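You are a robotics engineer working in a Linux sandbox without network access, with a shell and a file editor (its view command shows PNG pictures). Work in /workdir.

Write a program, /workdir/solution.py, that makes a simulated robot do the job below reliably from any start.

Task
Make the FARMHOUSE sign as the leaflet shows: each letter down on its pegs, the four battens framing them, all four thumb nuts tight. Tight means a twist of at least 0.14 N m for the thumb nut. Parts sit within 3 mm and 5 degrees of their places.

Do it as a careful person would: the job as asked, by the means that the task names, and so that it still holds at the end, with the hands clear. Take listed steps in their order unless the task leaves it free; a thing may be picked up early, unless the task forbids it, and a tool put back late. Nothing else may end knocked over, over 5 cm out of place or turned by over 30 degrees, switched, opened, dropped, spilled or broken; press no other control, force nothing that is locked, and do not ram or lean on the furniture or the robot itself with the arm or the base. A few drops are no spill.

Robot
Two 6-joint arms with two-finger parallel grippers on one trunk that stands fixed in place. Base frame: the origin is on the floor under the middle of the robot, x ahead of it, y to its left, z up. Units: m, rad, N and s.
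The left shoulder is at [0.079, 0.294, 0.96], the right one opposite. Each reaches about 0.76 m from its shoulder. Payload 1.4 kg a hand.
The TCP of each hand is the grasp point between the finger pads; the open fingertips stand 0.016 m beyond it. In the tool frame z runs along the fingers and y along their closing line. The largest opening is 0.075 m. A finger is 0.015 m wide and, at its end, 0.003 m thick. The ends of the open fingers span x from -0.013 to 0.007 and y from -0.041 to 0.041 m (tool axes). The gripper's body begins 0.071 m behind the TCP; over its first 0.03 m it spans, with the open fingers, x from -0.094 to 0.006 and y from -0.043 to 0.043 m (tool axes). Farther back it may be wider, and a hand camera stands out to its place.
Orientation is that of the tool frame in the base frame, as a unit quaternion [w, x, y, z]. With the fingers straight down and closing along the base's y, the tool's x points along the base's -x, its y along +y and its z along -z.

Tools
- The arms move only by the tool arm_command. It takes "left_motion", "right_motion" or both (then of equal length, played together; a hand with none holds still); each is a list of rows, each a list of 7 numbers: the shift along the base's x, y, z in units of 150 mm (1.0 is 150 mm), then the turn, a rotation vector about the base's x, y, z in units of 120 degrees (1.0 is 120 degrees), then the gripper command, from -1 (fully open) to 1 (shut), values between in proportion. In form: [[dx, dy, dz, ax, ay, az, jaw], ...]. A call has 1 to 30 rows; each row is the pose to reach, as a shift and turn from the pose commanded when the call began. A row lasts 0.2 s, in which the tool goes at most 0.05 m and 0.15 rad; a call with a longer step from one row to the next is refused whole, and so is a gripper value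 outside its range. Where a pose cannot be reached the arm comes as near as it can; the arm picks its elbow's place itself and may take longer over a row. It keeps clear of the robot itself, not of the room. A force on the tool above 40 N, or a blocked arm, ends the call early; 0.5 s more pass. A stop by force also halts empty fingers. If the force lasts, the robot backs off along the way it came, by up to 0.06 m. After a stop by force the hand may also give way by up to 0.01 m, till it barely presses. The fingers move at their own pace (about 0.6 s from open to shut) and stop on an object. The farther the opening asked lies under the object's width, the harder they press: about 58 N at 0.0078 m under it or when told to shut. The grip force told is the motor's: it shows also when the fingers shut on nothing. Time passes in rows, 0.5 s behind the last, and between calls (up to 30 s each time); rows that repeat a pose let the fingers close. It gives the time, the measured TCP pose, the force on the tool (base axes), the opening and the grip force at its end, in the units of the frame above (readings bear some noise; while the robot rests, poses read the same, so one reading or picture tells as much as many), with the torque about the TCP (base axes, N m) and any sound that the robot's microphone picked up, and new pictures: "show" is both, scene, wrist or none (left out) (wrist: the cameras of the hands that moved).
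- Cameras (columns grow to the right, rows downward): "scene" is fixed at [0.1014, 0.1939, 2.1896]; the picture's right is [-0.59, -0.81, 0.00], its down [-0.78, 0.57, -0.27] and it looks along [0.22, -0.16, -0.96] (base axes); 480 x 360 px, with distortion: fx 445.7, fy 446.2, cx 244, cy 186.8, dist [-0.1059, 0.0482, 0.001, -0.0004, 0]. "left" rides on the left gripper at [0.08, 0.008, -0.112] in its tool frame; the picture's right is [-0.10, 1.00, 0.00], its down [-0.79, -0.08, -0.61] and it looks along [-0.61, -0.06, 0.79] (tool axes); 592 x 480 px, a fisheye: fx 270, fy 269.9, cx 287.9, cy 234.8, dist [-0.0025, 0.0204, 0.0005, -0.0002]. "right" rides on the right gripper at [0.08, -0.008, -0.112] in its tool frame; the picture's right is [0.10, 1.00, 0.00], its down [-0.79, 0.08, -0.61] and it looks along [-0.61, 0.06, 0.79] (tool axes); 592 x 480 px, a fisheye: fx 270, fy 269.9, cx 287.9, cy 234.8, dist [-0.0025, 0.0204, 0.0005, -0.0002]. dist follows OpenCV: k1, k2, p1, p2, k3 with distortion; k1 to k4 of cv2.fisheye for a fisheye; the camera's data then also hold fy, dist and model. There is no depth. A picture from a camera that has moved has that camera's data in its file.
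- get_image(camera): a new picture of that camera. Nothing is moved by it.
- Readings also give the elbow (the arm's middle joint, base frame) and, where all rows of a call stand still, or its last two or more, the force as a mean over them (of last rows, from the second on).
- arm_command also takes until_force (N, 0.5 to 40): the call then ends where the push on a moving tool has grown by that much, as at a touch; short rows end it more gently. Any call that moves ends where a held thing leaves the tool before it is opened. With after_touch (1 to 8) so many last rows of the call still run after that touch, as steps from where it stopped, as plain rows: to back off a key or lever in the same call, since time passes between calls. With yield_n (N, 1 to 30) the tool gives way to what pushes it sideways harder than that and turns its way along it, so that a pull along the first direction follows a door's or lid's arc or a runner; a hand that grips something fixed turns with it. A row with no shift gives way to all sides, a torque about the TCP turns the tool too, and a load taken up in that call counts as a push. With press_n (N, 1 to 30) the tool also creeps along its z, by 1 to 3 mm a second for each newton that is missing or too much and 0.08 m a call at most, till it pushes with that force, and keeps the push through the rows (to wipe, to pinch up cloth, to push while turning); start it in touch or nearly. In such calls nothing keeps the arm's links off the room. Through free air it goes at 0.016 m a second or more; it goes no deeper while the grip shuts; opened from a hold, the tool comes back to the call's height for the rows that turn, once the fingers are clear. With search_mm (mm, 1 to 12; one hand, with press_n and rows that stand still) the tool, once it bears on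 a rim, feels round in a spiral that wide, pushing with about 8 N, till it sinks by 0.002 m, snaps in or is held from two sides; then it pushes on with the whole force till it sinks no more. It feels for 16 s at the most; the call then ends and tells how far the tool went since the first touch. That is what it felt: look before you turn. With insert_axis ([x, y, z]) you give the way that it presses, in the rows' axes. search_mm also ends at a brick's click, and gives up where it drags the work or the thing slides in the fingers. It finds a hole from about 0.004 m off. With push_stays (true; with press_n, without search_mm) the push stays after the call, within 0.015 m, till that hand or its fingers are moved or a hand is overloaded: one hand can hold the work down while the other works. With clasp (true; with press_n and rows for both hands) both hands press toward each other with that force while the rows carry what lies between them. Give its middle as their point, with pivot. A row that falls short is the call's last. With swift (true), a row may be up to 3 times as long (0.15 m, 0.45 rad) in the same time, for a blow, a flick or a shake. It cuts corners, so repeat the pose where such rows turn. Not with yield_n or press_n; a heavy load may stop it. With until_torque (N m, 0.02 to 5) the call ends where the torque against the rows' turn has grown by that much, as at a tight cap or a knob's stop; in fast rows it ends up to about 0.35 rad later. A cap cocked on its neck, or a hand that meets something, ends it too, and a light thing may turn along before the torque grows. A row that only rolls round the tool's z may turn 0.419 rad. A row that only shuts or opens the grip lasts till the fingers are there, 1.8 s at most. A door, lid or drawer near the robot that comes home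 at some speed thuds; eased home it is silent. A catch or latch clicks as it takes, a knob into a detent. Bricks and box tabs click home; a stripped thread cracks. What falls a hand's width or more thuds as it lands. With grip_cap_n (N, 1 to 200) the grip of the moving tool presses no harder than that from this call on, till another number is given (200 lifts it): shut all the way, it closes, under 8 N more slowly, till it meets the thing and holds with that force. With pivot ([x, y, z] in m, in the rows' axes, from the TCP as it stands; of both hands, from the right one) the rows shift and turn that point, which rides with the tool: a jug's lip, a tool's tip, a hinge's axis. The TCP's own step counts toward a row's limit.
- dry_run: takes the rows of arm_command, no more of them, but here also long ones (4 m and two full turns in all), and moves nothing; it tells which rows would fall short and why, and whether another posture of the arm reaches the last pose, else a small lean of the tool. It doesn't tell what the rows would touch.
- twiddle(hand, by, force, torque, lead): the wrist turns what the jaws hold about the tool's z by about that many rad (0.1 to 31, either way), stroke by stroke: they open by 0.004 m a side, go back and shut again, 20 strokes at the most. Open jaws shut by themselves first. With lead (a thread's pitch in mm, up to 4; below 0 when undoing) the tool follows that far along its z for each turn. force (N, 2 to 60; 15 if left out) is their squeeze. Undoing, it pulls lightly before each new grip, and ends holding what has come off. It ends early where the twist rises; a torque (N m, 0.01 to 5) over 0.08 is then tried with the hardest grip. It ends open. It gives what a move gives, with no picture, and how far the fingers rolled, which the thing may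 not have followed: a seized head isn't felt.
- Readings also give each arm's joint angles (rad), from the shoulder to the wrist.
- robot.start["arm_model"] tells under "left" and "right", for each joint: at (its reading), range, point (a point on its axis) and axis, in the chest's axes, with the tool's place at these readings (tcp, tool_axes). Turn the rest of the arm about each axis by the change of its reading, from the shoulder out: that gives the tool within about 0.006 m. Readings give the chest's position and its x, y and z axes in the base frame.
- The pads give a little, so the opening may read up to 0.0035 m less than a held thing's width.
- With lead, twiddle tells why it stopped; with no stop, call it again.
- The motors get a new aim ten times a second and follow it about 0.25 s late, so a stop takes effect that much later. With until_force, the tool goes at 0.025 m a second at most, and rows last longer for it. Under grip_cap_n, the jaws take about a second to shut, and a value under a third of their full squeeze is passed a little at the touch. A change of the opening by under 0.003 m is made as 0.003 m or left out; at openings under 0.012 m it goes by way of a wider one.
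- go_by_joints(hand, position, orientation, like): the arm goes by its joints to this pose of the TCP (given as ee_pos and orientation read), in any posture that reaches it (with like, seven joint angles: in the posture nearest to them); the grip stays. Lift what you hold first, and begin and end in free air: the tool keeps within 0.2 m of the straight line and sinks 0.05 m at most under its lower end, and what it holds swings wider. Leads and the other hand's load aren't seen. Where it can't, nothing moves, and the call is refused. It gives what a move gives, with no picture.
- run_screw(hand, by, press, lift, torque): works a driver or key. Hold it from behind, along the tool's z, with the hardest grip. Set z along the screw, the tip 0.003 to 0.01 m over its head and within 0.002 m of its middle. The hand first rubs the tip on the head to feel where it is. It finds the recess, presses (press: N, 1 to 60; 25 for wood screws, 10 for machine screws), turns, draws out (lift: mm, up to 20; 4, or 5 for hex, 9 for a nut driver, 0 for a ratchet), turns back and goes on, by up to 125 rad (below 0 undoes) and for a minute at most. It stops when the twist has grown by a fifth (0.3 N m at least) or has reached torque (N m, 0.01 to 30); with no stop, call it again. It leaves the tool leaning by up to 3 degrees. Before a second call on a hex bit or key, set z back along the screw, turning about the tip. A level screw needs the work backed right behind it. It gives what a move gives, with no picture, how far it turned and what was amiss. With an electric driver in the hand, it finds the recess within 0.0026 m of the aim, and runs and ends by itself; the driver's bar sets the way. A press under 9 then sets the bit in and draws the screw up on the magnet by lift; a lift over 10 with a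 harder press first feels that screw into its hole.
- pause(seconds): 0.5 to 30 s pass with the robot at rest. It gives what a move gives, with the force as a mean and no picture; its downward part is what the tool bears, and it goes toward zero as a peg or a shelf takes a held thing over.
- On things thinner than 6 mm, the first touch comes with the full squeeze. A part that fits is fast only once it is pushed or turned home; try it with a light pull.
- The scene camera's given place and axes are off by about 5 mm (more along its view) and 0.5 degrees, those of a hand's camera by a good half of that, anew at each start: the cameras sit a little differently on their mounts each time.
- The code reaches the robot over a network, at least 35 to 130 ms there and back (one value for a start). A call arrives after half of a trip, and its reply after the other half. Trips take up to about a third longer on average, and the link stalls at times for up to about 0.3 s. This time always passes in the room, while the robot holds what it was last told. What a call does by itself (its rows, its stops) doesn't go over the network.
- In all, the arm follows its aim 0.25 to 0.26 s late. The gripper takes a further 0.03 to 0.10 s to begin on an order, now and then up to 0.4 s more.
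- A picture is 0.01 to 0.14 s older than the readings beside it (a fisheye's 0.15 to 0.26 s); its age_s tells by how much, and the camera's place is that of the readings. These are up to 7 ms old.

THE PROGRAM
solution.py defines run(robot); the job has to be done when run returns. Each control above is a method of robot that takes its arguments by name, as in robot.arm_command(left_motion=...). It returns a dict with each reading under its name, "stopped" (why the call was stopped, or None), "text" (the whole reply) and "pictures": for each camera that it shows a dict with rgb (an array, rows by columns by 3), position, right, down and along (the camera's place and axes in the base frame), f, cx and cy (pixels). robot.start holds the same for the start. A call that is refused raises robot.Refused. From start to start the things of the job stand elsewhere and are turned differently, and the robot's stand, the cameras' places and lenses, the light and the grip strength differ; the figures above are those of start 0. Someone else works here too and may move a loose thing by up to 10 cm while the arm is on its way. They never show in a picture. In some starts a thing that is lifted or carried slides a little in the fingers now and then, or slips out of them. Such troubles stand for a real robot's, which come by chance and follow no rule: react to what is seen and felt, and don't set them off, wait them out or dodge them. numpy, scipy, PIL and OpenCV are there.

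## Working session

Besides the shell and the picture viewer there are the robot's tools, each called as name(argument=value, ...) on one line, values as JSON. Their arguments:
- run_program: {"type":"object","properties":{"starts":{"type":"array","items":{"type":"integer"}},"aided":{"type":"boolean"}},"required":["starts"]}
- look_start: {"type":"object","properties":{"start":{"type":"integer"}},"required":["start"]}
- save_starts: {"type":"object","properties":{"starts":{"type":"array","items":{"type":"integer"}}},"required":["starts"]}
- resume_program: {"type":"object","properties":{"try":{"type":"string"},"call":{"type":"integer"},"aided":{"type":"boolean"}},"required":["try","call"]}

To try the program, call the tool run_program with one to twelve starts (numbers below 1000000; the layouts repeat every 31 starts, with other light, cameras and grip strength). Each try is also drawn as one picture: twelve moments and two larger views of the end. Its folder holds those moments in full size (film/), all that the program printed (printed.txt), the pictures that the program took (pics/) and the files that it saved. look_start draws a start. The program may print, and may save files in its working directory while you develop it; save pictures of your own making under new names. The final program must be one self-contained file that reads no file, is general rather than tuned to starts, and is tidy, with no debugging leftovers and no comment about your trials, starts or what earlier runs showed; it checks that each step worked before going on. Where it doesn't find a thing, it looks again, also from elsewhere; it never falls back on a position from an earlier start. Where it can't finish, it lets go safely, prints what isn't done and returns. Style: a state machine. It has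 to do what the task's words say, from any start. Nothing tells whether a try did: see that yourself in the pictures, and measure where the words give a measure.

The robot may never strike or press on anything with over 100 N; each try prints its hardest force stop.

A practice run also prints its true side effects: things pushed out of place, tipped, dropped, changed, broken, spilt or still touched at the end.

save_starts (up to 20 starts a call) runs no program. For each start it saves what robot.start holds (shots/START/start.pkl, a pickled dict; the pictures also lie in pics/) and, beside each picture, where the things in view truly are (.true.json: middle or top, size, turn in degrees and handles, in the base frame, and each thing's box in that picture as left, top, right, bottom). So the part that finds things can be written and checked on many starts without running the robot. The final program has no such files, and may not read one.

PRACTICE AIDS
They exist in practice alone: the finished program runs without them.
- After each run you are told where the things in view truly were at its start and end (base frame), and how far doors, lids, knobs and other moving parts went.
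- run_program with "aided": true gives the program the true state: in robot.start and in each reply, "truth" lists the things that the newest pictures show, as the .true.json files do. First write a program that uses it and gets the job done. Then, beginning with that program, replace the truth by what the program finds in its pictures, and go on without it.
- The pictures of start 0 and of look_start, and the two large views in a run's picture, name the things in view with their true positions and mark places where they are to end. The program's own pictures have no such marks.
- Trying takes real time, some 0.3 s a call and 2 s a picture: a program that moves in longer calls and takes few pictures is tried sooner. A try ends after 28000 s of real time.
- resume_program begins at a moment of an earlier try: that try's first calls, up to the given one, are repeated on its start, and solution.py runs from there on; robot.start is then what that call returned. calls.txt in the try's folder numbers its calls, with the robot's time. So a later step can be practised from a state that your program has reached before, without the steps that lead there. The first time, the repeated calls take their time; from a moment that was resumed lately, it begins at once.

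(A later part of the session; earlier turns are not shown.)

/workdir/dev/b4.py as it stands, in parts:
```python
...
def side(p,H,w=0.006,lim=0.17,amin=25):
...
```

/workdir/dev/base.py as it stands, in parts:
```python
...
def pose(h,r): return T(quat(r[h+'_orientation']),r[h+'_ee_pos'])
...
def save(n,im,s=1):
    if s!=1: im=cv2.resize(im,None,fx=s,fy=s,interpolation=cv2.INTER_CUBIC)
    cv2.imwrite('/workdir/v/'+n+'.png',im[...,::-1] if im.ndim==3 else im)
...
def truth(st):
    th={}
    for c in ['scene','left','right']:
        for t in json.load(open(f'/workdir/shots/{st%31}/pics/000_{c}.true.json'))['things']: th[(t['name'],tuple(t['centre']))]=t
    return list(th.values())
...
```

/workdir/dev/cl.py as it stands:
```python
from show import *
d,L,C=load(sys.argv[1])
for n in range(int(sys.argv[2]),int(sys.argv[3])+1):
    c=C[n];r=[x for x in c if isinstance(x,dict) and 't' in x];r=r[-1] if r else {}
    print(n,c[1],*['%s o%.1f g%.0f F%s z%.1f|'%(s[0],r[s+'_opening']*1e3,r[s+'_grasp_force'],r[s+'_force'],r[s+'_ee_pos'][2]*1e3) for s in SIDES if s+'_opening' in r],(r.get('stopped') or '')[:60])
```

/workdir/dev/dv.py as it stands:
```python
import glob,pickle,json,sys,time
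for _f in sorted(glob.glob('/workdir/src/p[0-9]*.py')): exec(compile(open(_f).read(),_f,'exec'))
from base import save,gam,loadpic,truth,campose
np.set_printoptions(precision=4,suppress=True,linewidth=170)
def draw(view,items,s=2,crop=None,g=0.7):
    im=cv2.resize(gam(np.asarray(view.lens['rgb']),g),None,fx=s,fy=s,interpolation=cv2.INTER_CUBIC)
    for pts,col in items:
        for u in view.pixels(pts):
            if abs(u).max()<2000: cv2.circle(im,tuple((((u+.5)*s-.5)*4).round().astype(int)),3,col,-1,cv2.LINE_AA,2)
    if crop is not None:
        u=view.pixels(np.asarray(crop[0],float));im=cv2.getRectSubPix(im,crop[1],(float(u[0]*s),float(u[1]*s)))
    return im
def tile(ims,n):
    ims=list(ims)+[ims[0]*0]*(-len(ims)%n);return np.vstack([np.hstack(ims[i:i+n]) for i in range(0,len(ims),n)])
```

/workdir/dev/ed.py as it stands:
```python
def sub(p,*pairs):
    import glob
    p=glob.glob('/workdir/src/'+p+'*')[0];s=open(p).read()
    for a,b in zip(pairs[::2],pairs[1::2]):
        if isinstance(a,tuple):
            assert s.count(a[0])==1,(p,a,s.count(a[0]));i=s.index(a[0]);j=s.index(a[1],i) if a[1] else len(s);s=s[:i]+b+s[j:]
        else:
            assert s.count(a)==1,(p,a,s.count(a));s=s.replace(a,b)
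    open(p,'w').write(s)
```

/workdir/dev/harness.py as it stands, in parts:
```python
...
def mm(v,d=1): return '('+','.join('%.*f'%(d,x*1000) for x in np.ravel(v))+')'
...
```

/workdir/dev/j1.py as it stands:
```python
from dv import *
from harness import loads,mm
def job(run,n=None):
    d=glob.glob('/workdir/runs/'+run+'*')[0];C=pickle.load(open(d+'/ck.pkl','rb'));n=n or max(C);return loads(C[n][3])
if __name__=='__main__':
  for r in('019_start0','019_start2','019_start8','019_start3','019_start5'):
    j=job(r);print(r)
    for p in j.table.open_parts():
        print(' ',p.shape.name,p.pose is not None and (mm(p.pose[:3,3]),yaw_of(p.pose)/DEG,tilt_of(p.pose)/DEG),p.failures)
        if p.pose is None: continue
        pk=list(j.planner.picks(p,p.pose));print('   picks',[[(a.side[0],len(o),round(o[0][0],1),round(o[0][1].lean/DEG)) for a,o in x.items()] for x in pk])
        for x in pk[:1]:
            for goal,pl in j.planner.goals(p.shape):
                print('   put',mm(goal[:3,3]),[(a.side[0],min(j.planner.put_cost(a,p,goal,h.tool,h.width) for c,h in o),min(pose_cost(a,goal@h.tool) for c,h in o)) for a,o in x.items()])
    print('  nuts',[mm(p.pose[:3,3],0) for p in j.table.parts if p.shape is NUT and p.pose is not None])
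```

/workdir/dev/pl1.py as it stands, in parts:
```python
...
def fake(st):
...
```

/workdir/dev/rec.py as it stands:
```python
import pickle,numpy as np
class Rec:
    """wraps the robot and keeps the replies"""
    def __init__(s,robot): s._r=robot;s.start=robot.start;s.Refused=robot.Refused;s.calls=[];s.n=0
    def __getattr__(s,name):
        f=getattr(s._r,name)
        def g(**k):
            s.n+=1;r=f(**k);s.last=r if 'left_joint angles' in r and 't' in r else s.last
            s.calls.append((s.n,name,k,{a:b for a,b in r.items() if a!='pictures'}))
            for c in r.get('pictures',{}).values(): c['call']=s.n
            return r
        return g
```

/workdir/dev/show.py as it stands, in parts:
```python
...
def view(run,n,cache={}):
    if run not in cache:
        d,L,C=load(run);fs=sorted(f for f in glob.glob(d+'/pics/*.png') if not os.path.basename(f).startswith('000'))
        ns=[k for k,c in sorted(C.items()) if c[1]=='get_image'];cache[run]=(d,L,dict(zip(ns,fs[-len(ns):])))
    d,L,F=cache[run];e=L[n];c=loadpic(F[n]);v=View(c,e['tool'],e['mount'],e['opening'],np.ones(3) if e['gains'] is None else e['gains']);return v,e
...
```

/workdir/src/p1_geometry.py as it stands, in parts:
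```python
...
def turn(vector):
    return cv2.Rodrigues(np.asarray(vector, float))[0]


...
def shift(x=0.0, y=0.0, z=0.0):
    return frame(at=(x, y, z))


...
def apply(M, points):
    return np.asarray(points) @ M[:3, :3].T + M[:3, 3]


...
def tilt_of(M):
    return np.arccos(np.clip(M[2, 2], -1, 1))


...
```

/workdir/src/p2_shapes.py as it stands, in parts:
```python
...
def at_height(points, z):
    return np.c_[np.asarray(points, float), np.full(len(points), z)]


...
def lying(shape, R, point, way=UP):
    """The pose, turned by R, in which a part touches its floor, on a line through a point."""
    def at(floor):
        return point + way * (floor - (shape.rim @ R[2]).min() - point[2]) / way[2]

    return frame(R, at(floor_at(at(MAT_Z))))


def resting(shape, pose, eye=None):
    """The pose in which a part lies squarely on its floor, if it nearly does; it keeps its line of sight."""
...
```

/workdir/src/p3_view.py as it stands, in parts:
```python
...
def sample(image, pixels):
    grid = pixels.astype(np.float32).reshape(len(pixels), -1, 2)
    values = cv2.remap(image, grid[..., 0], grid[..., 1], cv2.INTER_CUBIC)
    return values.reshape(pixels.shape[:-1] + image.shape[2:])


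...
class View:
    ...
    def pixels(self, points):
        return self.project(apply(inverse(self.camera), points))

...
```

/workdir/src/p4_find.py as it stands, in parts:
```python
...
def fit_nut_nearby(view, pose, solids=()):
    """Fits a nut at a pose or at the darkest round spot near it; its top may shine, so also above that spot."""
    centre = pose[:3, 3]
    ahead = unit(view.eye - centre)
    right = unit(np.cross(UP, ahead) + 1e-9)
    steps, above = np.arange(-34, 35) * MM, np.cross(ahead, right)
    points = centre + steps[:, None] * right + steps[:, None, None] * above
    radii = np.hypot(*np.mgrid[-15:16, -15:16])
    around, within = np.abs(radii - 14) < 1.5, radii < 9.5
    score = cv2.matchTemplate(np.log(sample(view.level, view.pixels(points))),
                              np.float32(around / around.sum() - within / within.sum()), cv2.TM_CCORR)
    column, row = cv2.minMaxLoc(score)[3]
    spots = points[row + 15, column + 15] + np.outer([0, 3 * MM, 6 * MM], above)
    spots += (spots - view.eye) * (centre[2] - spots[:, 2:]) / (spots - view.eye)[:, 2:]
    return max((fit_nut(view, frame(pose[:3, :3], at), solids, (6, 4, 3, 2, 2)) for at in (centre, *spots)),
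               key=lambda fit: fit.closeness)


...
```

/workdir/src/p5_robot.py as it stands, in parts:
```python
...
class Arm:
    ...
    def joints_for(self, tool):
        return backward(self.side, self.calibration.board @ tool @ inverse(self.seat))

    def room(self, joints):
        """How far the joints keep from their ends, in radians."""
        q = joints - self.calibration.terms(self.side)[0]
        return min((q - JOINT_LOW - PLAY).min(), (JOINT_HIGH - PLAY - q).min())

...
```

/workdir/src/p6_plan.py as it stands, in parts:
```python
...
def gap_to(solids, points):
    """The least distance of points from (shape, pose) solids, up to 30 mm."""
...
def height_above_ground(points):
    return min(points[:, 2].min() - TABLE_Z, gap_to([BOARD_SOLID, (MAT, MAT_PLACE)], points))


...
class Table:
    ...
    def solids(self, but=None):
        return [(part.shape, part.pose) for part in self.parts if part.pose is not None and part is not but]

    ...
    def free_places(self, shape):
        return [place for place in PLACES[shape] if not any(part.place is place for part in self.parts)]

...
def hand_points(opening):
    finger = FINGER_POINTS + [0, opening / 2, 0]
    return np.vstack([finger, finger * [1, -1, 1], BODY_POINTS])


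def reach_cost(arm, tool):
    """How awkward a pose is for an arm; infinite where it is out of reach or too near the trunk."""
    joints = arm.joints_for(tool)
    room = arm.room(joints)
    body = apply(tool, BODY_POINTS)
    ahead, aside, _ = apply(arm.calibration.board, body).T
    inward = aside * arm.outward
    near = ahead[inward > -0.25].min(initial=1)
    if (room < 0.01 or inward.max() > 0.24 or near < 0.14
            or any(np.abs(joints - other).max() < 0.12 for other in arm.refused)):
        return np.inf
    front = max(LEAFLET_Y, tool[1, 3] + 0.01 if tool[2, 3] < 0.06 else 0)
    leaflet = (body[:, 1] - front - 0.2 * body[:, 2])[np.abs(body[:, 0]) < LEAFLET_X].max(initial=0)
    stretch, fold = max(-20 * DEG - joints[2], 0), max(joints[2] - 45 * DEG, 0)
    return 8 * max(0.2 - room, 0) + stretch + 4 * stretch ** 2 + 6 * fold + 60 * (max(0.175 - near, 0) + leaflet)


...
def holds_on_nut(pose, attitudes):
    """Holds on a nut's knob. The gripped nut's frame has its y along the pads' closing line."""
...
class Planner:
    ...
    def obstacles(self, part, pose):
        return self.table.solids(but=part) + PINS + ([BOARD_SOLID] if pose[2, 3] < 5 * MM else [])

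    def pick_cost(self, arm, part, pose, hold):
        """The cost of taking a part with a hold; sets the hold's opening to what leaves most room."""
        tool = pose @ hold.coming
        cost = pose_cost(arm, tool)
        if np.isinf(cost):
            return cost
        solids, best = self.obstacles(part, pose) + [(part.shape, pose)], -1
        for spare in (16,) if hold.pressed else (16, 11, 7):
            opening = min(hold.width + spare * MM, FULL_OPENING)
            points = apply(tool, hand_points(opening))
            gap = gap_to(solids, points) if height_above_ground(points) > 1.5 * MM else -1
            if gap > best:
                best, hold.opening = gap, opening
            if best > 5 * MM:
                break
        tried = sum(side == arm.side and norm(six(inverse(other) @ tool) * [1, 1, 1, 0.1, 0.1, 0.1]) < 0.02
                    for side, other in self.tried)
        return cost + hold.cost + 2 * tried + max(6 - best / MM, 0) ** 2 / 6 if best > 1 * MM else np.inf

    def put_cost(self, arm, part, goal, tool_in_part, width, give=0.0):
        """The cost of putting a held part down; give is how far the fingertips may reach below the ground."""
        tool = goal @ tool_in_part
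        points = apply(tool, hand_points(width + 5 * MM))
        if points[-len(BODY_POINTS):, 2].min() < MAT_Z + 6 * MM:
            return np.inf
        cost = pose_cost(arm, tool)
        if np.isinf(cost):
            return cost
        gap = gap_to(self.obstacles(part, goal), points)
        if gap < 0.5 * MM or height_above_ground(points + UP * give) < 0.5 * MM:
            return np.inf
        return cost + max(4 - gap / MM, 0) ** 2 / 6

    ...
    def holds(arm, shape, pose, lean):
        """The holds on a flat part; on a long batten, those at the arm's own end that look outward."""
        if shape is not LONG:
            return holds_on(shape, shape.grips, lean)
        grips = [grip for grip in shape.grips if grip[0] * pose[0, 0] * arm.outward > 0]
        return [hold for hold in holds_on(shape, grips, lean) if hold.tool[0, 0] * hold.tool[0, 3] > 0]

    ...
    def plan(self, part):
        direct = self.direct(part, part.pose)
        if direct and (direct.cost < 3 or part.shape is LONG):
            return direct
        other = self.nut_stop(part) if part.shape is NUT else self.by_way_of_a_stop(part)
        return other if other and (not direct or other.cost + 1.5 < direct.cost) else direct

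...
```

View /workdir/v/o.png

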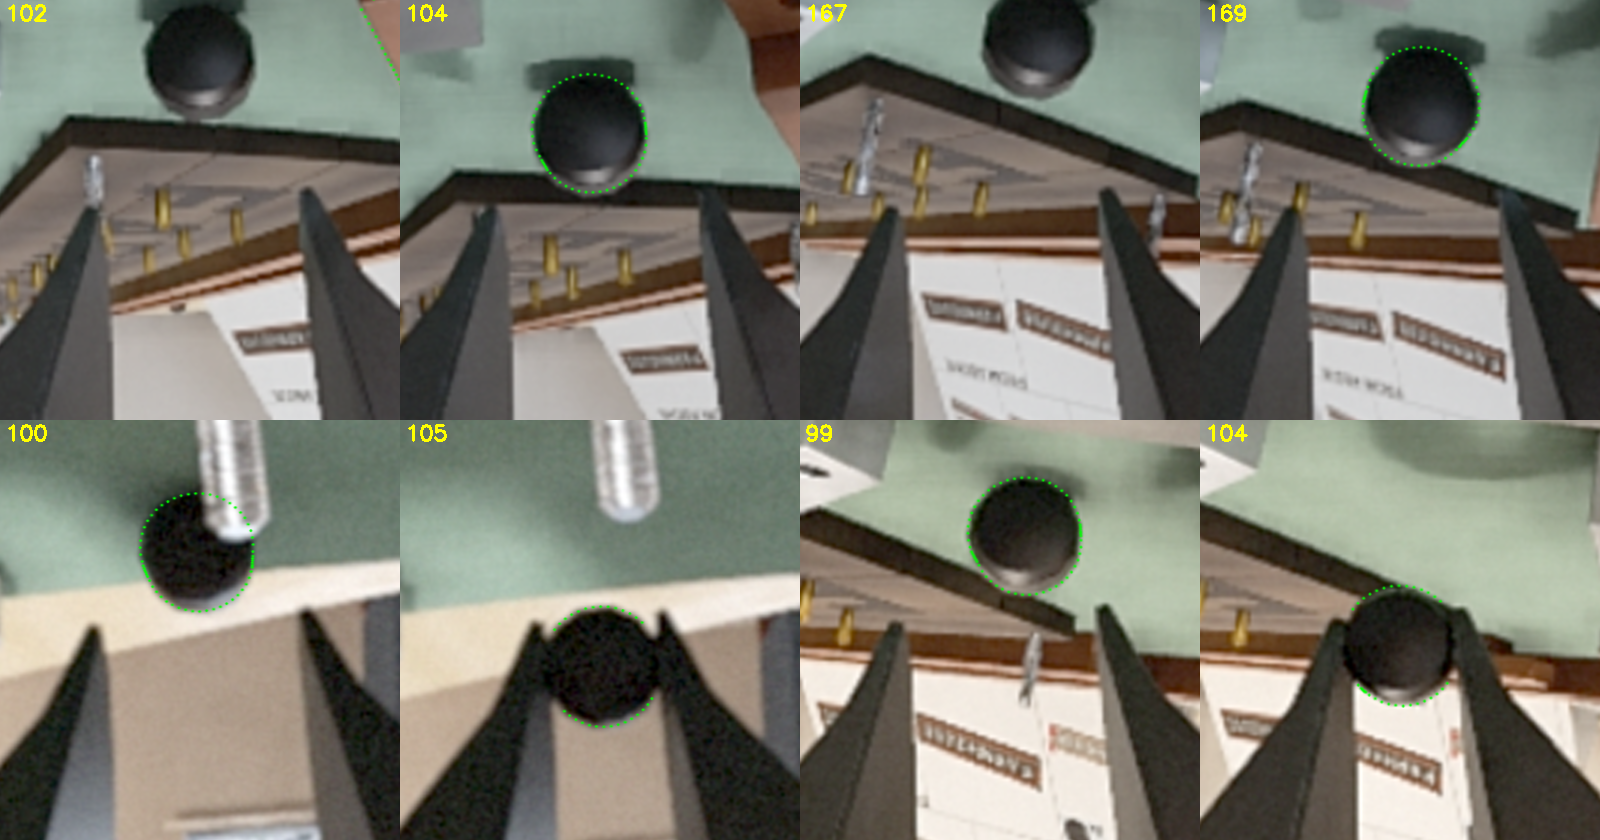

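```bash
cd /workdir/dev; cat > pl3.py <<'E'
from show import *
from j1 import job
from harness import loads
def plot(j,tools,name='o',ctr=(0,0),sc=1.2):
    im=np.full((int(700*sc),int(1200*sc),3),255,np.uint8)
    P=lambda p:np.int32(np.c_[(p[:,0]/MM+600)*sc,(420-p[:,1]/MM)*sc])
    for sh,po in [(MAT,MAT_PLACE),BOARD_SOLID]+j.table.solids():
        cv2.polylines(im,[P(apply(po,at_height(sh.outline,0)))],True,(0,0,0),1)
    for T,o in tools:
        pts=apply(T,hand_points(o))
        for u,z in zip(P(pts),pts[:,2]): cv2.circle(im,tuple(u),2,(255,0,0) if z<.012 else (255,160,0) if z<.03 else (0,150,255),-1)
    return im
if __name__=='__main__':
    j=job('026_start2',149);v,e=view('026_start2',148);v2,e2=view('026_start2',81);a=j.cell.arms[0]
    print(apply(a.tool,BODY_POINTS)[:,2].min(),apply(v2.tool,BODY_POINTS)[:,2].min(),a.q/DEG,e2['q']/DEG)
    save('o',plot(j,[(a.tool,.021),(v2.tool,.021)]))
E
python3 pl3.py; python3 cl.py 026_start2 145 152
```

```text
0.012051956996953286 0.01620261784090207 [-19.8816  55.405    0.9857 -28.6935  21.7268 -37.1277] [-19.5952  53.5716   2.7046 -30.5843  20.9819 -37.586 ]
145 arm_command l o20.4 g57 F[-7.7, 4.8, 3.7] z762.0| r o36.9 g0 F[4.4, -0.3, 0.3] z935.0| 
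146 get_image 
147 arm_command l o20.4 g57 F[-8.9, 4.9, 6.3] z762.0| r o36.9 g0 F[3.9, -1.2, -0.6] z935.0| 
148 get_image 
149 arm_command l o20.4 g58 F[-7.1, 3.9, 11.1] z761.7| r o36.9 g0 F[4.3, -1.2, 0.1] z935.1| 
150 arm_command l o20.4 g57 F[-1.8, 1.6, 0.3] z763.6| r o36.9 g0 F[4.3, -1.9, 0.2] z935.1| 
151 arm_command l o28.5 g0 F[0.0, 0.5, 0.6] z763.7| r o36.9 g0 F[3.5, -0.6, -0.2] z935.1| 
152 arm_command l o28.5 g0 F[-1.4, 0.2, -3.0] z799.9| r o36.9 g0 F[3.9, -0.4, -0.2] z935.2| 
```

View /workdir/v/o.png

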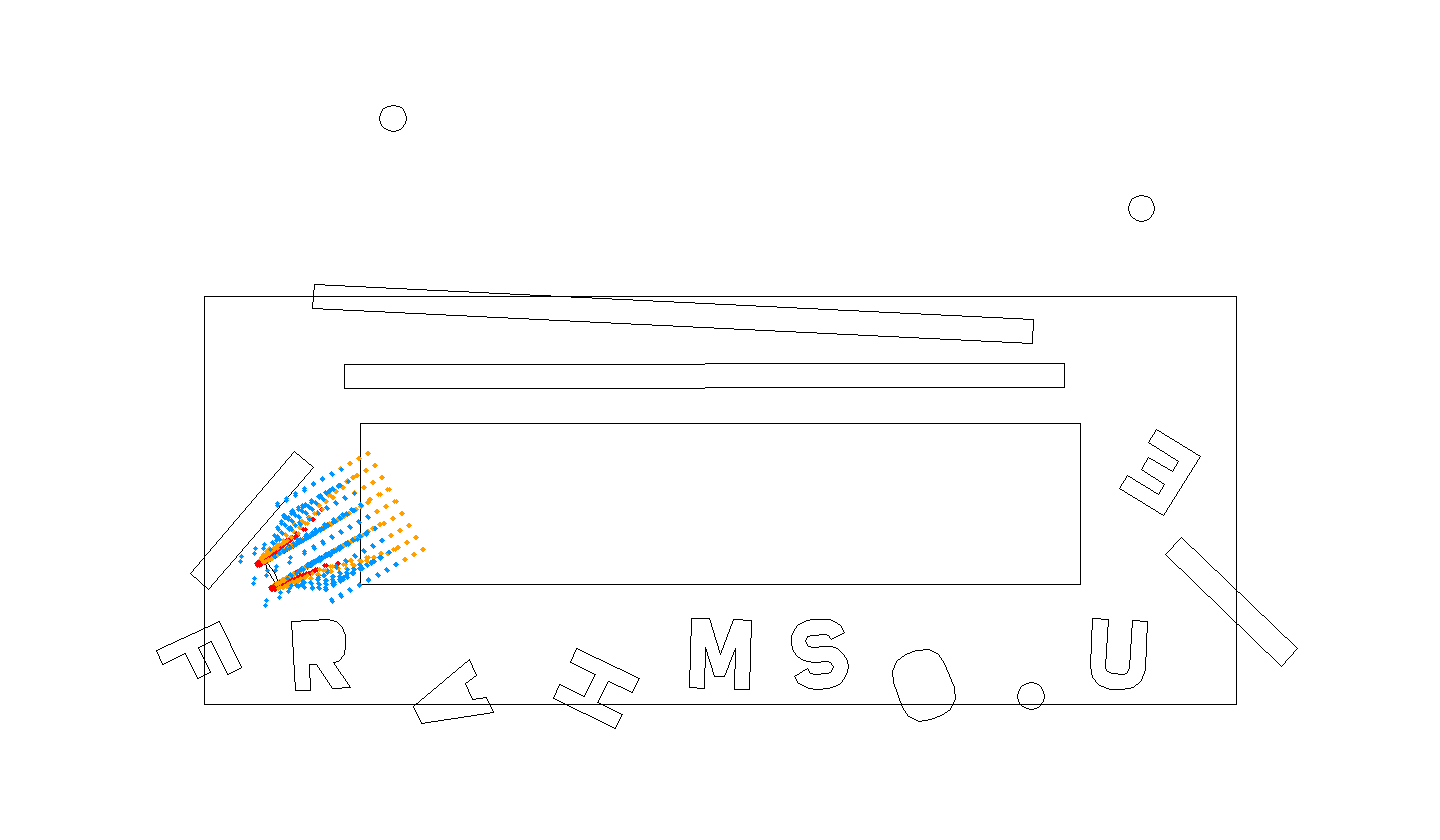

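```bash
cd /workdir/dev; cat pl1.py; ls ../shots | wc -l; python3 - <<'E'
from base import *
t=truth(3) if True else 0
print(type(t), t if isinstance(t,dict) else t[:3])
E
sed -n 60,100p base.py
```

```text
from lay import *
def fake(st):
    B,T=layout(st);cal=Calibration();cal.state[:4]=[*B[:3,3],yaw_of(B)]
    arms=[Arm(s,cal,{s+'_joint angles':[0,0,0,1.57,1.57,1.57,0],s+'_opening':.075}) for s in SIDES]
    tb=Table()
    for t in T:
        n=t['name'];sh=LETTERS[n[4].upper()] if 'letter' in n else SHORT if 'short' in n else LONG if 'long' in n else NUT if 'nut' in n else None
        if sh is None: continue
        M=inverse(B)@flat(*t['centre'],t['yaw']*DEG)
        if t['tilt']>3 and sh is not NUT:
            q=apply(inverse(MAT_PLACE),M[:3,3])[:2];o=np.abs(q)-MAT.outline.max(0);d=np.zeros(3);d[o.argmax()]=np.sign(q[o.argmax()])
            M[:3,:3]=turn(np.cross(UP,d)*t['tilt']*DEG)@M[:3,:3]
        ps=[p for p in tb.parts if p.shape is sh and p.pose is None]
        if ps and not any(p.pose is not None and p.covers(sh,M) for p in tb.parts): ps[0].pose=M;ps[0].merit=100
    return tb,arms,Planner(tb,arms)
def desc(pl):
    return '%s%s:%s%.1f'%(pl.part.shape.name[0] if pl.part.shape.kind=='letter' else pl.part.shape.name[:2],'' if pl.place is not None else '*',''.join(a.side[0]+('(%d)'%round(h.lean/DEG) if h.lean else '') for a,h in pl.holds.items()),pl.cost)
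if __name__=='__main__':
  for st in (map(int,sys.argv[1:]) if sys.argv[1:] else range(31)):
    tb,arms,P=fake(st);t0=time.time();o=[]
    for k in range(30):
        ps=[p for p in tb.open_parts() if p.pose is not None and p.shape is not NUT]
        if not ps:
            un=[p for p in tb.open_parts() if p.shape is not NUT]
            if not un: break
            for p in un: p.place=tb.free_places(p.shape)[0];p.pose=p.place;o.append('?'+p.shape.name[:2])
            continue
        ps.sort(key=lambda p:abs(PLACES[p.shape][0][0,3])+(p.pose[1,3] if p.shape is LONG else 0));pl=None
        for p in ps:
            pl=P.direct(p,p.pose)
            if pl and pl.cost<2.5: break
        else:
            pls=[x for x in(P.plan(p) for p in ps) if x];pl=min(pls,key=lambda x:x.cost,default=None)
        if pl is None: o.append('STUCK'+str([p.shape.name for p in ps]));break
        o.append(desc(pl));pl.part.pose=pl.goal;pl.part.place=pl.place
    print(st,*o,'%.0fs'%(time.time()-t0),flush=True)
31
<class 'list'> [{'name': 'short batten', 'centre': [0.5, 0.415, 0.744], 'size': [0.134, 0.02, 0.018], 'yaw': 13.0, 'tilt': 11, 'foot_top_z': [0.73, 0.757], 'box': [494, 235, 525, 280]}, {'name': 'tin f letter', 'centre': [0.342, 0.133, 0.746], 'size': [0.043, 0.058, 0.016], 'yaw': -88.0, 'tilt': 0, 'foot_top_z': [0.738, 0.754], 'box': [430, 152, 476, 196]}, {'name': 'tin a letter', 'centre': [0.341, 0.245, 0.746], 'size': [0.048, 0.058, 0.016], 'yaw': -128.0, 'tilt': 0, 'foot_top_z': [0.738, 0.754], 'box': [482, 161, 519, 204]}]
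    x=(uv[...,0]-c['cx'])/c['f'];y=(uv[...,1]-c['cy'])/c['fy'];r=np.hypot(x,y)+1e-12;t=r.copy()
    for _ in range(8):
        t2=t*t;t=r/(1+t2*(k[0]+t2*(k[1]+t2*(k[2]+t2*k[3]))))
    return np.stack([x/r*np.sin(t),y/r*np.sin(t),np.cos(t)],-1)
def ortho(c,C,O,x0,x1,y0,y1,res=0.0005,z=0,img=None):
    """view of plane z of frame O; columns along O's x, rows along -y"""
    X,Y=np.meshgrid(np.arange(x0,x1,res),np.arange(y1,y0,-res))
    uv=proj(c,app(inv(C)@O,np.stack([X,Y,np.full_like(X,z)],-1))).astype(np.float32)
    return cv2.remap(c['rgb'] if img is None else img,uv[...,0],uv[...,1],cv2.INTER_CUBIC)
def save(n,im,s=1):
    if s!=1: im=cv2.resize(im,None,fx=s,fy=s,interpolation=cv2.INTER_CUBIC)
    cv2.imwrite('/workdir/v/'+n+'.png',im[...,::-1] if im.ndim==3 else im)
class Arm:
    def __init__(s,robot,h,log):
        s.robot=robot;s.h=h;s.cmd=pose(h,robot.start);s.jaw=-1;s.log=log;s.r=robot.start
    def rows(s,Ms,jaw):
        return [[float(x) for x in(*((M[:3,3]-s.cmd[:3,3])/0.15),*(logr(M[:3,:3]@s.cmd[:3,:3].T)/D(120)),jaw)] for M in Ms]
    def path(s,Ms,jaw=None,**k):
        if jaw is not None: s.jaw=jaw
        s.r=s.robot.arm_command(**{s.h+'_motion':s.rows(Ms,s.jaw)},**k);s.cmd=Ms[-1]
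        if s.r["stopped"] or "reach" in s.r["text"]: print("STOP",s.r["stopped"],[l for l in s.r["text"].split("\n") if "reach" in l])
        s.log.append(dict(h=s.h,cmd=Ms[-1],Ms=Ms,r=s.r,jaw=s.jaw));return s.r
    def go(s,M,jaw=None,hold=0,**k):
        if ik(s.h,M) is None: print('no ik',M[:3,3]);return
        dp=M[:3,3]-s.cmd[:3,3];rv=logr(M[:3,:3]@s.cmd[:3,:3].T)
        n=int(max(1,np.ceil(np.linalg.norm(dp)/0.04),np.ceil(np.linalg.norm(rv)/0.14)))
        Ms=[T(rot(rv*i/n)@s.cmd[:3,:3],s.cmd[:3,3]+dp*i/n) for i in range(1,n+1)]
        return s.path(Ms+[M]*hold,jaw,**k)
def truth(st):
    th={}
    for c in ['scene','left','right']:
        for t in json.load(open(f'/workdir/shots/{st%31}/pics/000_{c}.true.json'))['things']: th[(t['name'],tuple(t['centre']))]=t
    return list(th.values())
def gam(x,g=0.6): return (255*(x/255.)**g).astype(np.uint8)
def loadpic(f):
    c=json.load(open(f[:-4]+'.json'))
    for k in('position','right','down','along','dist'): c[k]=np.array(c[k])
    c['rgb']=cv2.imread(f)[...,::-1].copy();c['file']=f;return c
```

```bash
cd /workdir/dev; cat > x13.py <<'E'
from ed import sub
sub('p4','np.log(sample(view.level, view.pixels(points))),','np.log(np.maximum(sample(view.level, view.pixels(points)), 15)),')
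sub('p6','''        gap = gap_to(self.obstacles(part, goal), points)
        if gap < 0.5''','''        gap = hand_gap(part, self.obstacles(part, goal), points)
        if gap < 0.5''',
'gap = gap_to(solids, points) if height_above_ground','gap = hand_gap(part, solids, points) if height_above_ground',
'def reach_cost(arm, tool):','''def hand_gap(part, solids, points):
    """The room around a hand's points. A nut may sit deeper or shallower than planned, so the body needs more."""
    gap = gap_to(solids, points)
    return min(gap, gap_to(solids, points[-len(BODY_POINTS):]) - 6 * MM) if part.shape is NUT else gap


def reach_cost(arm, tool):''')
E
python3 x13.py
sed -i "s/s+'_opening':.075}/s+'_opening':.075,s+'_moment':[0,0,0]}/; s/+('(%d)'%round(h.lean\/DEG) if h.lean else '')/+('p' if h.pressed else '')/" pl1.py
cat > pl4.py <<'E'
from pl1 import *
from harness import mm
for st in map(int,sys.argv[1:]):
    tb,arms,P=fake(st)
    for p in tb.parts:
        if p.shape is not NUT: p.place=tb.free_places(p.shape)[0];p.pose=p.place
    for p in [p for p in tb.parts if p.shape is NUT and p.pose is not None]:
        at=p.pose[:3,3]*[1,1,0];p.pose=lying(NUT,turn([0,np.pi,0]),at);o=[];t0=time.time()
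        for i in range(6):
            pl=P.plan(p)
            if not pl: o.append('NONE');break
            (a,h),=pl.holds.items();T=p.pose@h.coming;G=pl.goal@h.tool
            o.append('%s%.0f p%.0f/%.0f%s t%.0f'%(a.side[0],pl.cost,np.arccos(-T[2,2])/DEG,np.arccos(-G[2,2])/DEG,mm(pl.goal[:2,3],0),tilt_of(pl.goal)/DEG))
            if pl.place is not None: p.place=p.pose=pl.place;break
            p.pose=resting(NUT,pl.goal)
        print(st,'x%.2f'%arms[0].calibration.state[0],mm(at[:2],0),' | '.join(o),'%.0fs'%(time.time()-t0),flush=True)
E
export OMP_NUM_THREADS=1 OPENBLAS_NUM_THREADS=1; (timeout 500 python3 pl4.py 0 3 5 7 9 11 13 15 > /tmp/a.txt &  timeout 500 python3 pl4.py 2 4 6 8 10 12 14 16 > /tmp/b.txt; wait); cat /tmp/a.txt /tmp/b.txt
```

```text
0 x0.41 (-370,162) l10 p47/33(-372,0) t100 | l7 p10/26(-372,0) t54 | l2 p24/30(-140,-120) t0 | r2 p10/10(290,-57) t0 12s
0 x0.41 (135,224) r11 p47/33(372,0) t100 | r7 p10/26(372,0) t54 | r6 p24/30(372,55) t0 | r6 p10/10(372,55) t0 | r6 p10/10(372,55) t0 | r6 p10/10(372,55) t0 25s
0 x0.41 (-465,168) l10 p47/33(-372,0) t100 | l7 p10/26(-372,0) t54 | l6 p24/30(-372,-55) t0 | l6 p10/10(-372,-55) t0 | l6 p10/10(-372,-55) t0 | l6 p10/10(-372,-55) t0 23s
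3 x0.47 (-341,247) l11 p47/33(-372,0) t100 | l7 p50/34(-70,-120) t14 | r2 p10/10(290,-57) t0 5s
3 x0.47 (343,117) r10 p47/33(372,-55) t100 | r7 p10/46(372,-55) t54 | r6 p6/48(372,55) t0 | r6 p10/10(372,55) t0 | r6 p10/10(372,55) t0 | r6 p10/10(372,55) t0 20s
3 x0.47 (-349,38) l10 p47/33(-372,0) t100 | l7 p10/26(-372,0) t54 | l6 p24/30(-372,-55) t0 | l6 p10/10(-372,-55) t0 | l6 p10/10(-372,-55) t0 | l6 p10/10(-372,-55) t0 22s
5 x0.51 (-369,223) l15 p50/31(-372,-110) t100 | l4 p47/29(0,-120) t14 | r2 p10/10(290,-57) t0 6s
5 x0.51 (313,270) NONE 0s
5 x0.51 (-416,-12) l10 p47/33(-372,-110) t100 | l7 p10/26(-372,-110) t54 | l6 p24/30(-372,-55) t0 | l6 p10/10(-372,-55) t0 | l6 p10/10(-372,-55) t0 | l6 p10/10(-372,-55) t0 21s
7 x0.42 (-315,196) l11 p47/33(-372,55) t100 | l8 p10/46(-372,55) t54 | l2 p6/48(0,-120) t0 | r2 p10/10(290,-57) t0 10s
7 x0.42 (289,251) r10 p47/33(372,0) t100 | r7 p10/46(372,0) t54 | r6 p6/48(372,55) t0 | r6 p10/10(372,55) t0 | r6 p10/10(372,55) t0 | r6 p10/10(372,55) t0 20s
7 x0.42 (-345,6) l10 p47/33(-372,0) t100 | l7 p10/26(-372,0) t54 | l6 p24/30(-372,-55) t0 | l6 p10/10(-372,-55) t0 | l6 p10/10(-372,-55) t0 | l6 p10/10(-372,-55) t0 22s
9 x0.51 (-308,272) NONE 0s
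9 x0.51 (307,108) r11 p47/33(372,-55) t100 | r7 p10/26(372,-55) t54 | r2 p24/30(372,-110) t0 | r2 p10/10(290,-57) t0 10s
9 x0.51 (-353,-40) l10 p47/33(-372,-55) t100 | l7 p10/26(-372,-55) t54 | l6 p24/30(-372,-55) t0 | l6 p10/10(-372,-55) t0 | l6 p10/10(-372,-55) t0 | l6 p10/10(-372,-55) t0 20s
11 x0.40 (-336,224) l11 p47/33(-372,0) t100 | l7 p10/26(-372,0) t54 | l2 p24/30(-140,-120) t0 | r2 p10/10(290,-57) t0 12s
11 x0.40 (230,316) r11 p47/33(372,55) t100 | r7 p10/26(372,55) t54 | r6 p24/30(372,55) t0 | r6 p10/10(372,55) t0 | r6 p10/10(372,55) t0 | r6 p10/10(372,55) t0 20s
11 x0.40 (-459,176) l11 p47/33(-372,0) t100 | l7 p10/26(-372,0) t54 | l6 p24/30(-372,-55) t0 | l6 p10/10(-372,-55) t0 | l6 p10/10(-372,-55) t0 | l6 p10/10(-372,-55) t0 21s
13 x0.46 (-349,100) l10 p47/33(-372,-55) t100 | r4 p47/29(372,-110) t14 | r2 p10/10(290,-57) t0 8s
13 x0.46 (290,301) NONE 0s
13 x0.46 (-337,-17) l10 p47/33(-372,-55) t100 | l7 p10/26(-372,-55) t54 | l6 p24/30(-372,-55) t0 | l6 p10/10(-372,-55) t0 | l6 p10/10(-372,-55) t0 | l6 p10/10(-372,-55) t0 28s
15 x0.42 (-349,158) l11 p47/33(-372,0) t100 | l7 p10/46(-372,55) t54 | l2 p6/48(0,-120) t0 | r2 p10/10(290,-57) t0 11s
15 x0.42 (346,265) r11 p47/33(372,0) t100 | r7 p10/26(372,0) t54 | r6 p24/30(372,55) t0 | r6 p10/10(372,55) t0 | r6 p10/10(372,55) t0 | r6 p10/10(372,55) t0 18s
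15 x0.42 (-419,54) l11 p47/33(-372,55) t100 | l7 p10/26(-372,55) t54 | l6 p24/30(-372,-55) t0 | l6 p10/10(-372,-55) t0 | l6 p10/10(-372,-55) t0 | l6 p10/10(-372,-55) t0 18s
2 x0.41 (-270,338) NONE 0s
2 x0.41 (345,253) r10 p47/33(372,0) t100 | r7 p10/26(372,0) t54 | r2 p24/30(372,-110) t0 | r2 p10/10(290,-57) t0 11s
2 x0.41 (-380,207) l11 p47/33(-372,0) t100 | l7 p10/26(-372,0) t54 | l6 p24/30(-372,-55) t0 | l6 p10/10(-372,-55) t0 | l6 p10/10(-372,-55) t0 | l6 p10/10(-372,-55) t0 23s
4 x0.41 (-245,237) l10 p47/33(-372,0) t100 | l7 p10/26(-372,0) t54 | l2 p24/30(-140,-120) t0 | r2 p10/10(290,-57) t0 11s
4 x0.41 (250,237) r11 p47/33(372,0) t100 | r7 p10/26(372,0) t54 | r6 p24/30(372,55) t0 | r6 p10/10(372,55) t0 | r6 p10/10(372,55) t0 | r6 p10/10(372,55) t0 24s
4 x0.41 (-415,76) l10 p47/33(-372,0) t100 | l7 p10/26(-372,0) t54 | l6 p24/30(-372,-55) t0 | l6 p10/10(-372,-55) t0 | l6 p10/10(-372,-55) t0 | l6 p10/10(-372,-55) t0 22s
6 x0.47 (-362,228) l11 p47/33(-372,0) t100 | l7 p10/26(-372,0) t54 | l2 p24/30(-140,-120) t0 | r2 p10/10(290,-57) t0 10s
6 x0.47 (280,231) r12 p47/33(372,-55) t100 | r7 p10/26(372,-55) t54 | r6 p24/30(372,0) t0 | r6 p10/10(372,0) t0 | r6 p10/10(372,0) t0 | r6 p10/10(372,0) t0 19s
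6 x0.47 (-432,-128) l11 p47/33(-372,0) t100 | l7 p10/26(-372,0) t54 | l6 p24/30(-372,-55) t0 | l6 p10/10(-372,-55) t0 | l6 p10/10(-372,-55) t0 | l6 p10/10(-372,-55) t0 20s
8 x0.47 (-306,233) l11 p47/33(-372,-55) t100 | l7 p10/26(-372,-55) t54 | l2 p24/30(-210,-120) t0 | r2 p10/10(290,-57) t0 11s
8 x0.47 (278,280) NONE 0s
8 x0.47 (-433,19) l10 p47/33(-372,-55) t100 | l7 p10/26(-372,-55) t54 | l6 p24/30(-372,-55) t0 | l6 p10/10(-372,-55) t0 | l6 p10/10(-372,-55) t0 | l6 p10/10(-372,-55) t0 23s
10 x0.36 (-338,154) l11 p47/33(-372,55) t100 | l7 p10/26(-372,55) t54 | l2 p6/48(0,120) t0 | r2 p10/10(290,-57) t0 12s
10 x0.36 (310,234) r10 p47/33(372,55) t100 | r7 p10/26(372,55) t54 | r6 p24/30(372,55) t0 | r6 p10/10(372,55) t0 | r6 p10/10(372,55) t0 | r6 p10/10(372,55) t0 26s
10 x0.36 (-425,-42) l11 p47/33(-372,55) t100 | l7 p10/26(-372,55) t54 | l6 p24/30(-372,-55) t0 | l6 p6/6(-372,-55) t0 | l6 p6/6(-372,-55) t0 | l6 p6/6(-372,-55) t0 22s
12 x0.47 (-268,265) l13 p47/33(-372,-55) t100 | l4 p47/29(-140,-120) t14 | r2 p10/10(290,-57) t0 5s
12 x0.47 (361,199) r11 p47/33(372,-55) t100 | r7 p10/26(372,-55) t54 | r6 p24/30(372,0) t0 | r6 p10/10(372,0) t0 | r6 p10/10(372,0) t0 | r6 p10/10(372,0) t0 18s
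12 x0.47 (-346,-15) l10 p47/33(-372,0) t100 | l7 p10/26(-372,0) t54 | l6 p24/30(-372,-55) t0 | l6 p10/10(-372,-55) t0 | l6 p10/10(-372,-55) t0 | l6 p10/10(-372,-55) t0 18s
14 x0.41 (-374,236) l11 p47/33(-372,55) t100 | l7 p10/26(-372,55) t54 | l2 p24/30(-140,-120) t0 | r2 p10/10(290,-57) t0 9s
14 x0.41 (349,74) r10 p47/33(372,0) t100 | r7 p10/26(372,0) t54 | r6 p24/30(372,55) t0 | r6 p10/10(372,55) t0 | r6 p10/10(372,55) t0 | r6 p10/10(372,55) t0 20s
14 x0.41 (-474,154) l11 p47/33(-372,55) t100 | l7 p10/26(-372,55) t54 | l6 p24/30(-372,-55) t0 | l6 p10/10(-372,-55) t0 | l6 p10/10(-372,-55) t0 | l6 p10/10(-372,-55) t0 19s
16 x0.48 (-305,259) l19 p50/34(-372,-55) t100 | l7 p10/26(-372,-55) t54 | l2 p24/30(-140,-120) t0 | r2 p10/10(290,-57) t0 9s
16 x0.48 (348,134) r10 p47/33(372,-55) t100 | r7 p10/26(372,-55) t54 | r6 p6/48(372,55) t0 | r6 p24/24(372,55) t0 | r6 p24/24(372,55) t0 | r6 p24/24(372,55) t0 17s
16 x0.48 (-395,-106) l10 p47/33(-372,-55) t100 | l7 p10/26(-372,-55) t54 | l6 p24/30(-372,-55) t0 | l6 p10/10(-372,-55) t0 | l6 p10/10(-372,-55) t0 | l6 p10/10(-372,-55) t0 17s
```

```bash
cd /workdir/dev; cat > x14.py <<'E'
from ed import sub
sub('p6','''        tool = goal @ tool_in_part
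''','''        tool = shift(z=GIVE * (part.shape is NUT and goal[2, 3] > LONG.height)) @ goal @ tool_in_part
''')
E
python3 x14.py; cat > pl5.py <<'E'
from pl1 import *
from harness import mm
for st,pos in((5,(313,270)),(9,(-308,272)),(13,(290,301)),(2,(-270,338)),(8,(278,280))):
    tb,arms,P=fake(st)
    for p in tb.parts:
        if p.shape is not NUT: p.place=tb.free_places(p.shape)[0];p.pose=p.place
    p=min([p for p in tb.parts if p.shape is NUT and p.pose is not None],key=lambda p:norm(p.pose[:2,3]/MM-pos))
    a=arms[pos[0]>0];b=apply(a.calibration.board,p.pose[:3,3]);print(st,b,norm(b[:2]-SHOULDER[a.side][:2]-[.06,0]),[t['tilt'] for t in truth(st) if 'nut' in t['name']])
    for tilt in(0,np.pi):
        p.pose=lying(NUT,turn([0,tilt,0]),p.pose[:3,3]*[1,1,0])
        for att in FETCHING[5:]:
            hs=list(holds_on_nut(p.pose,[att]))
            if not hs: continue
            h=max(hs,key=lambda h:a.joints_for(p.pose@h.coming)[2]);T=p.pose@h.coming;q=a.joints_for(T);pts=apply(T,hand_points(.037))
            if tilt==0 and att[1]>=0: print('   ',att,(q/DEG).round(),'room%.2f'%a.room(q),'reach%.1f'%reach_cost(a,T),'ground%.1f'%(height_above_ground(pts)/MM),'gap%.1f'%(hand_gap(p,P.obstacles(p,p.pose),pts)/MM),'best%.1f'%min(P.pick_cost(a,p,p.pose,h) for h in hs))
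E
python3 pl5.py
```

```text
5 [ 0.775 -0.31   0.739] 0.715069926650534 [0, 0, 0]
    (36, 0) [  4.  88. -76.  -8. -36. -97.] room-0.31 reachinf ground2.0 gap24.0 bestinf
    (47, 0) [   7.   89.  -76.   -5.  -46. -102.] room-0.31 reachinf ground2.0 gap24.0 bestinf
    (50, 18) [   8.   90.  -76.   -3.  -49. -122.] room-0.31 reachinf ground2.0 gap24.0 bestinf
    (50, 30) [   8.   90.  -76.   -2.  -49. -134.] room-0.31 reachinf ground2.0 gap24.0 bestinf
    (50, 42) [   8.   90.  -76.   -2.  -49. -147.] room-0.53 reachinf ground2.0 gap24.0 bestinf
    (57, 18) [ -2.  88. -62. -83.   1. -18.] room-0.07 reachinf ground-5.3 gap24.0 bestinf
    (57, 30) [  0.  86. -58. -84. -14. -39.] room0.00 reachinf ground-0.9 gap24.0 bestinf
    (57, 42) [ -0.  83. -52. -87. -13. -51.] room0.10 reach2.6 ground1.8 gap24.0 bestinf
    (64, 18) [  -2.   82.  -44. -102.    1.  -18.] room0.25 reach1.1 ground-22.5 gap24.0 bestinf
    (64, 30) [   1.   81.  -42. -102.  -15.  -38.] room0.28 reach1.0 ground-15.9 gap24.0 bestinf
9 [0.779 0.274 0.739] 0.7194699437780567 [0, 0, 0]
    (36, 0) [  3.  88. -76.  -9. -36. -94.] room-0.31 reachinf ground2.0 gap24.0 bestinf
    (47, 0) [  6.  89. -76.  -7. -47. -98.] room-0.31 reachinf ground2.0 gap24.0 bestinf
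    (50, 18) [   6.   90.  -76.   -6.  -50. -118.] room-0.31 reachinf ground2.0 gap24.0 bestinf
    (50, 30) [   7.   90.  -76.   -5.  -50. -131.] room-0.31 reachinf ground2.0 gap24.0 bestinf
    (50, 42) [   7.   90.  -76.   -5.  -49. -143.] room-0.46 reachinf ground2.0 gap24.0 bestinf
    (57, 18) [   8.   91.  -76.   -3.  -56. -122.] room-0.31 reachinf ground-5.3 gap24.0 bestinf
    (57, 30) [ -1.  89. -64. -81. -11. -38.] room-0.10 reachinf ground-0.9 gap24.0 bestinf
    (57, 42) [ -2.  86. -57. -85. -11. -49.] room0.02 reach3.7 ground1.8 gap24.0 bestinf
    (64, 18) [  -4.   84.  -48. -100.    3.  -16.] room0.17 reach1.7 ground-22.5 gap24.0 bestinf
    (64, 30) [  -1.   83.  -45. -101.  -13.  -36.] room0.23 reach1.2 ground-15.9 gap24.0 bestinf
13 [ 0.748 -0.477  0.739] 0.710403406523364 [0, 0, 0]
    (36, 0) [ -9.  88. -76. -17. -36. -81.] room-0.31 reachinf ground2.0 gap24.0 bestinf
    (47, 0) [ -7.  89. -76. -18. -47. -83.] room-0.31 reachinf ground2.0 gap24.0 bestinf
    (50, 18) [  -6.   90.  -76.  -18.  -50. -102.] room-0.31 reachinf ground2.0 gap24.0 bestinf
    (50, 30) [  -6.   90.  -76.  -18.  -50. -114.] room-0.31 reachinf ground2.0 gap24.0 bestinf
    (50, 42) [  -6.   90.  -76.  -18.  -50. -126.] room-0.31 reachinf ground2.0 gap24.0 bestinf
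    (57, 18) [-15.  84. -55. -87.  -1. -19.] room0.06 reach3.2 ground-5.3 gap24.0 bestinf
    (57, 30) [-16.  83. -52. -88.  -1. -30.] room0.10 reach2.6 ground0.9 gap24.0 bestinf
    (57, 42) [-13.  81. -48. -89. -15. -52.] room0.17 reach1.7 ground2.0 gap24.0 bestinf
    (64, 18) [ -15.   80.  -40. -104.   -1.  -19.] room0.32 reach0.8 ground-22.5 gap24.0 bestinf
    (64, 30) [ -16.   80.  -39. -105.   -1.  -30.] room0.34 reach0.8 ground-15.9 gap24.0 bestinf
2 [0.752 0.183 0.739] 0.7018212023015549 [0, 0, 180]
    (36, 0) [ -4.  88. -76. -15. -36. -85.] room-0.31 reachinf ground2.0 gap24.0 bestinf
    (47, 0) [ -2.  89. -76. -15. -47. -87.] room-0.31 reachinf ground2.0 gap24.0 bestinf
    (50, 18) [  -1.   90.  -76.  -15.  -50. -106.] room-0.31 reachinf ground2.0 gap24.0 bestinf
    (50, 30) [-11.  91. -72. -68.  -3. -33.] room-0.25 reachinf ground2.0 gap12.5 bestinf
    (50, 42) [-11.  86. -62. -74.  -3. -44.] room-0.06 reachinf ground2.0 gap13.8 bestinf
    (57, 18) [-10.  80. -46. -91.  -4. -21.] room0.21 reach1.3 ground-5.3 gap6.7 bestinf
    (57, 30) [-11.  79. -44. -92.  -4. -32.] room0.25 reach1.1 ground0.9 gap7.6 bestinf
    (57, 42) [-11.  78. -41. -94.  -3. -44.] room0.29 reach0.9 ground2.0 gap8.4 bestinf
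    (64, 18) [ -10.   77.  -34. -107.   -5.  -20.] room0.42 reach0.5 ground-22.5 gap6.9 bestinf
    (64, 30) [ -11.   77.  -33. -108.   -4.  -32.] room0.44 reach0.4 ground-15.9 gap-7.1 bestinf
8 [ 0.749 -0.423  0.739] 0.6998928489418934 [0, 0, 0]
    (36, 0) [ -5.  88. -76. -15. -36. -85.] room-0.31 reachinf ground2.0 gap24.0 bestinf
    (47, 0) [ -2.  89. -76. -15. -47. -87.] room-0.31 reachinf ground2.0 gap24.0 bestinf
    (50, 18) [  -1.   90.  -76.  -15.  -50. -106.] room-0.31 reachinf ground2.0 gap24.0 bestinf
    (50, 30) [-11.  87. -66. -72.  -3. -33.] room-0.13 reachinf ground2.0 gap24.0 bestinf
    (50, 42) [-12.  84. -59. -75.  -3. -44.] room-0.01 reachinf ground2.0 gap24.0 bestinf
    (57, 18) [-10.  79. -44. -92.  -4. -21.] room0.24 reach1.2 ground-5.3 gap24.0 bestinf
    (57, 30) [-11.  78. -42. -93.  -3. -32.] room0.28 reach1.0 ground-0.9 gap24.0 bestinf
    (57, 42) [-12.  78. -40. -95.  -3. -44.] room0.32 reach0.8 ground1.8 gap24.0 bestinf
    (64, 18) [ -10.   77.  -33. -108.   -5.  -20.] room0.44 reach0.4 ground-22.5 gap24.0 bestinf
    (64, 30) [ -11.   76.  -32. -109.   -4.  -32.] room0.46 reach0.4 ground-15.9 gap24.0 bestinf
```

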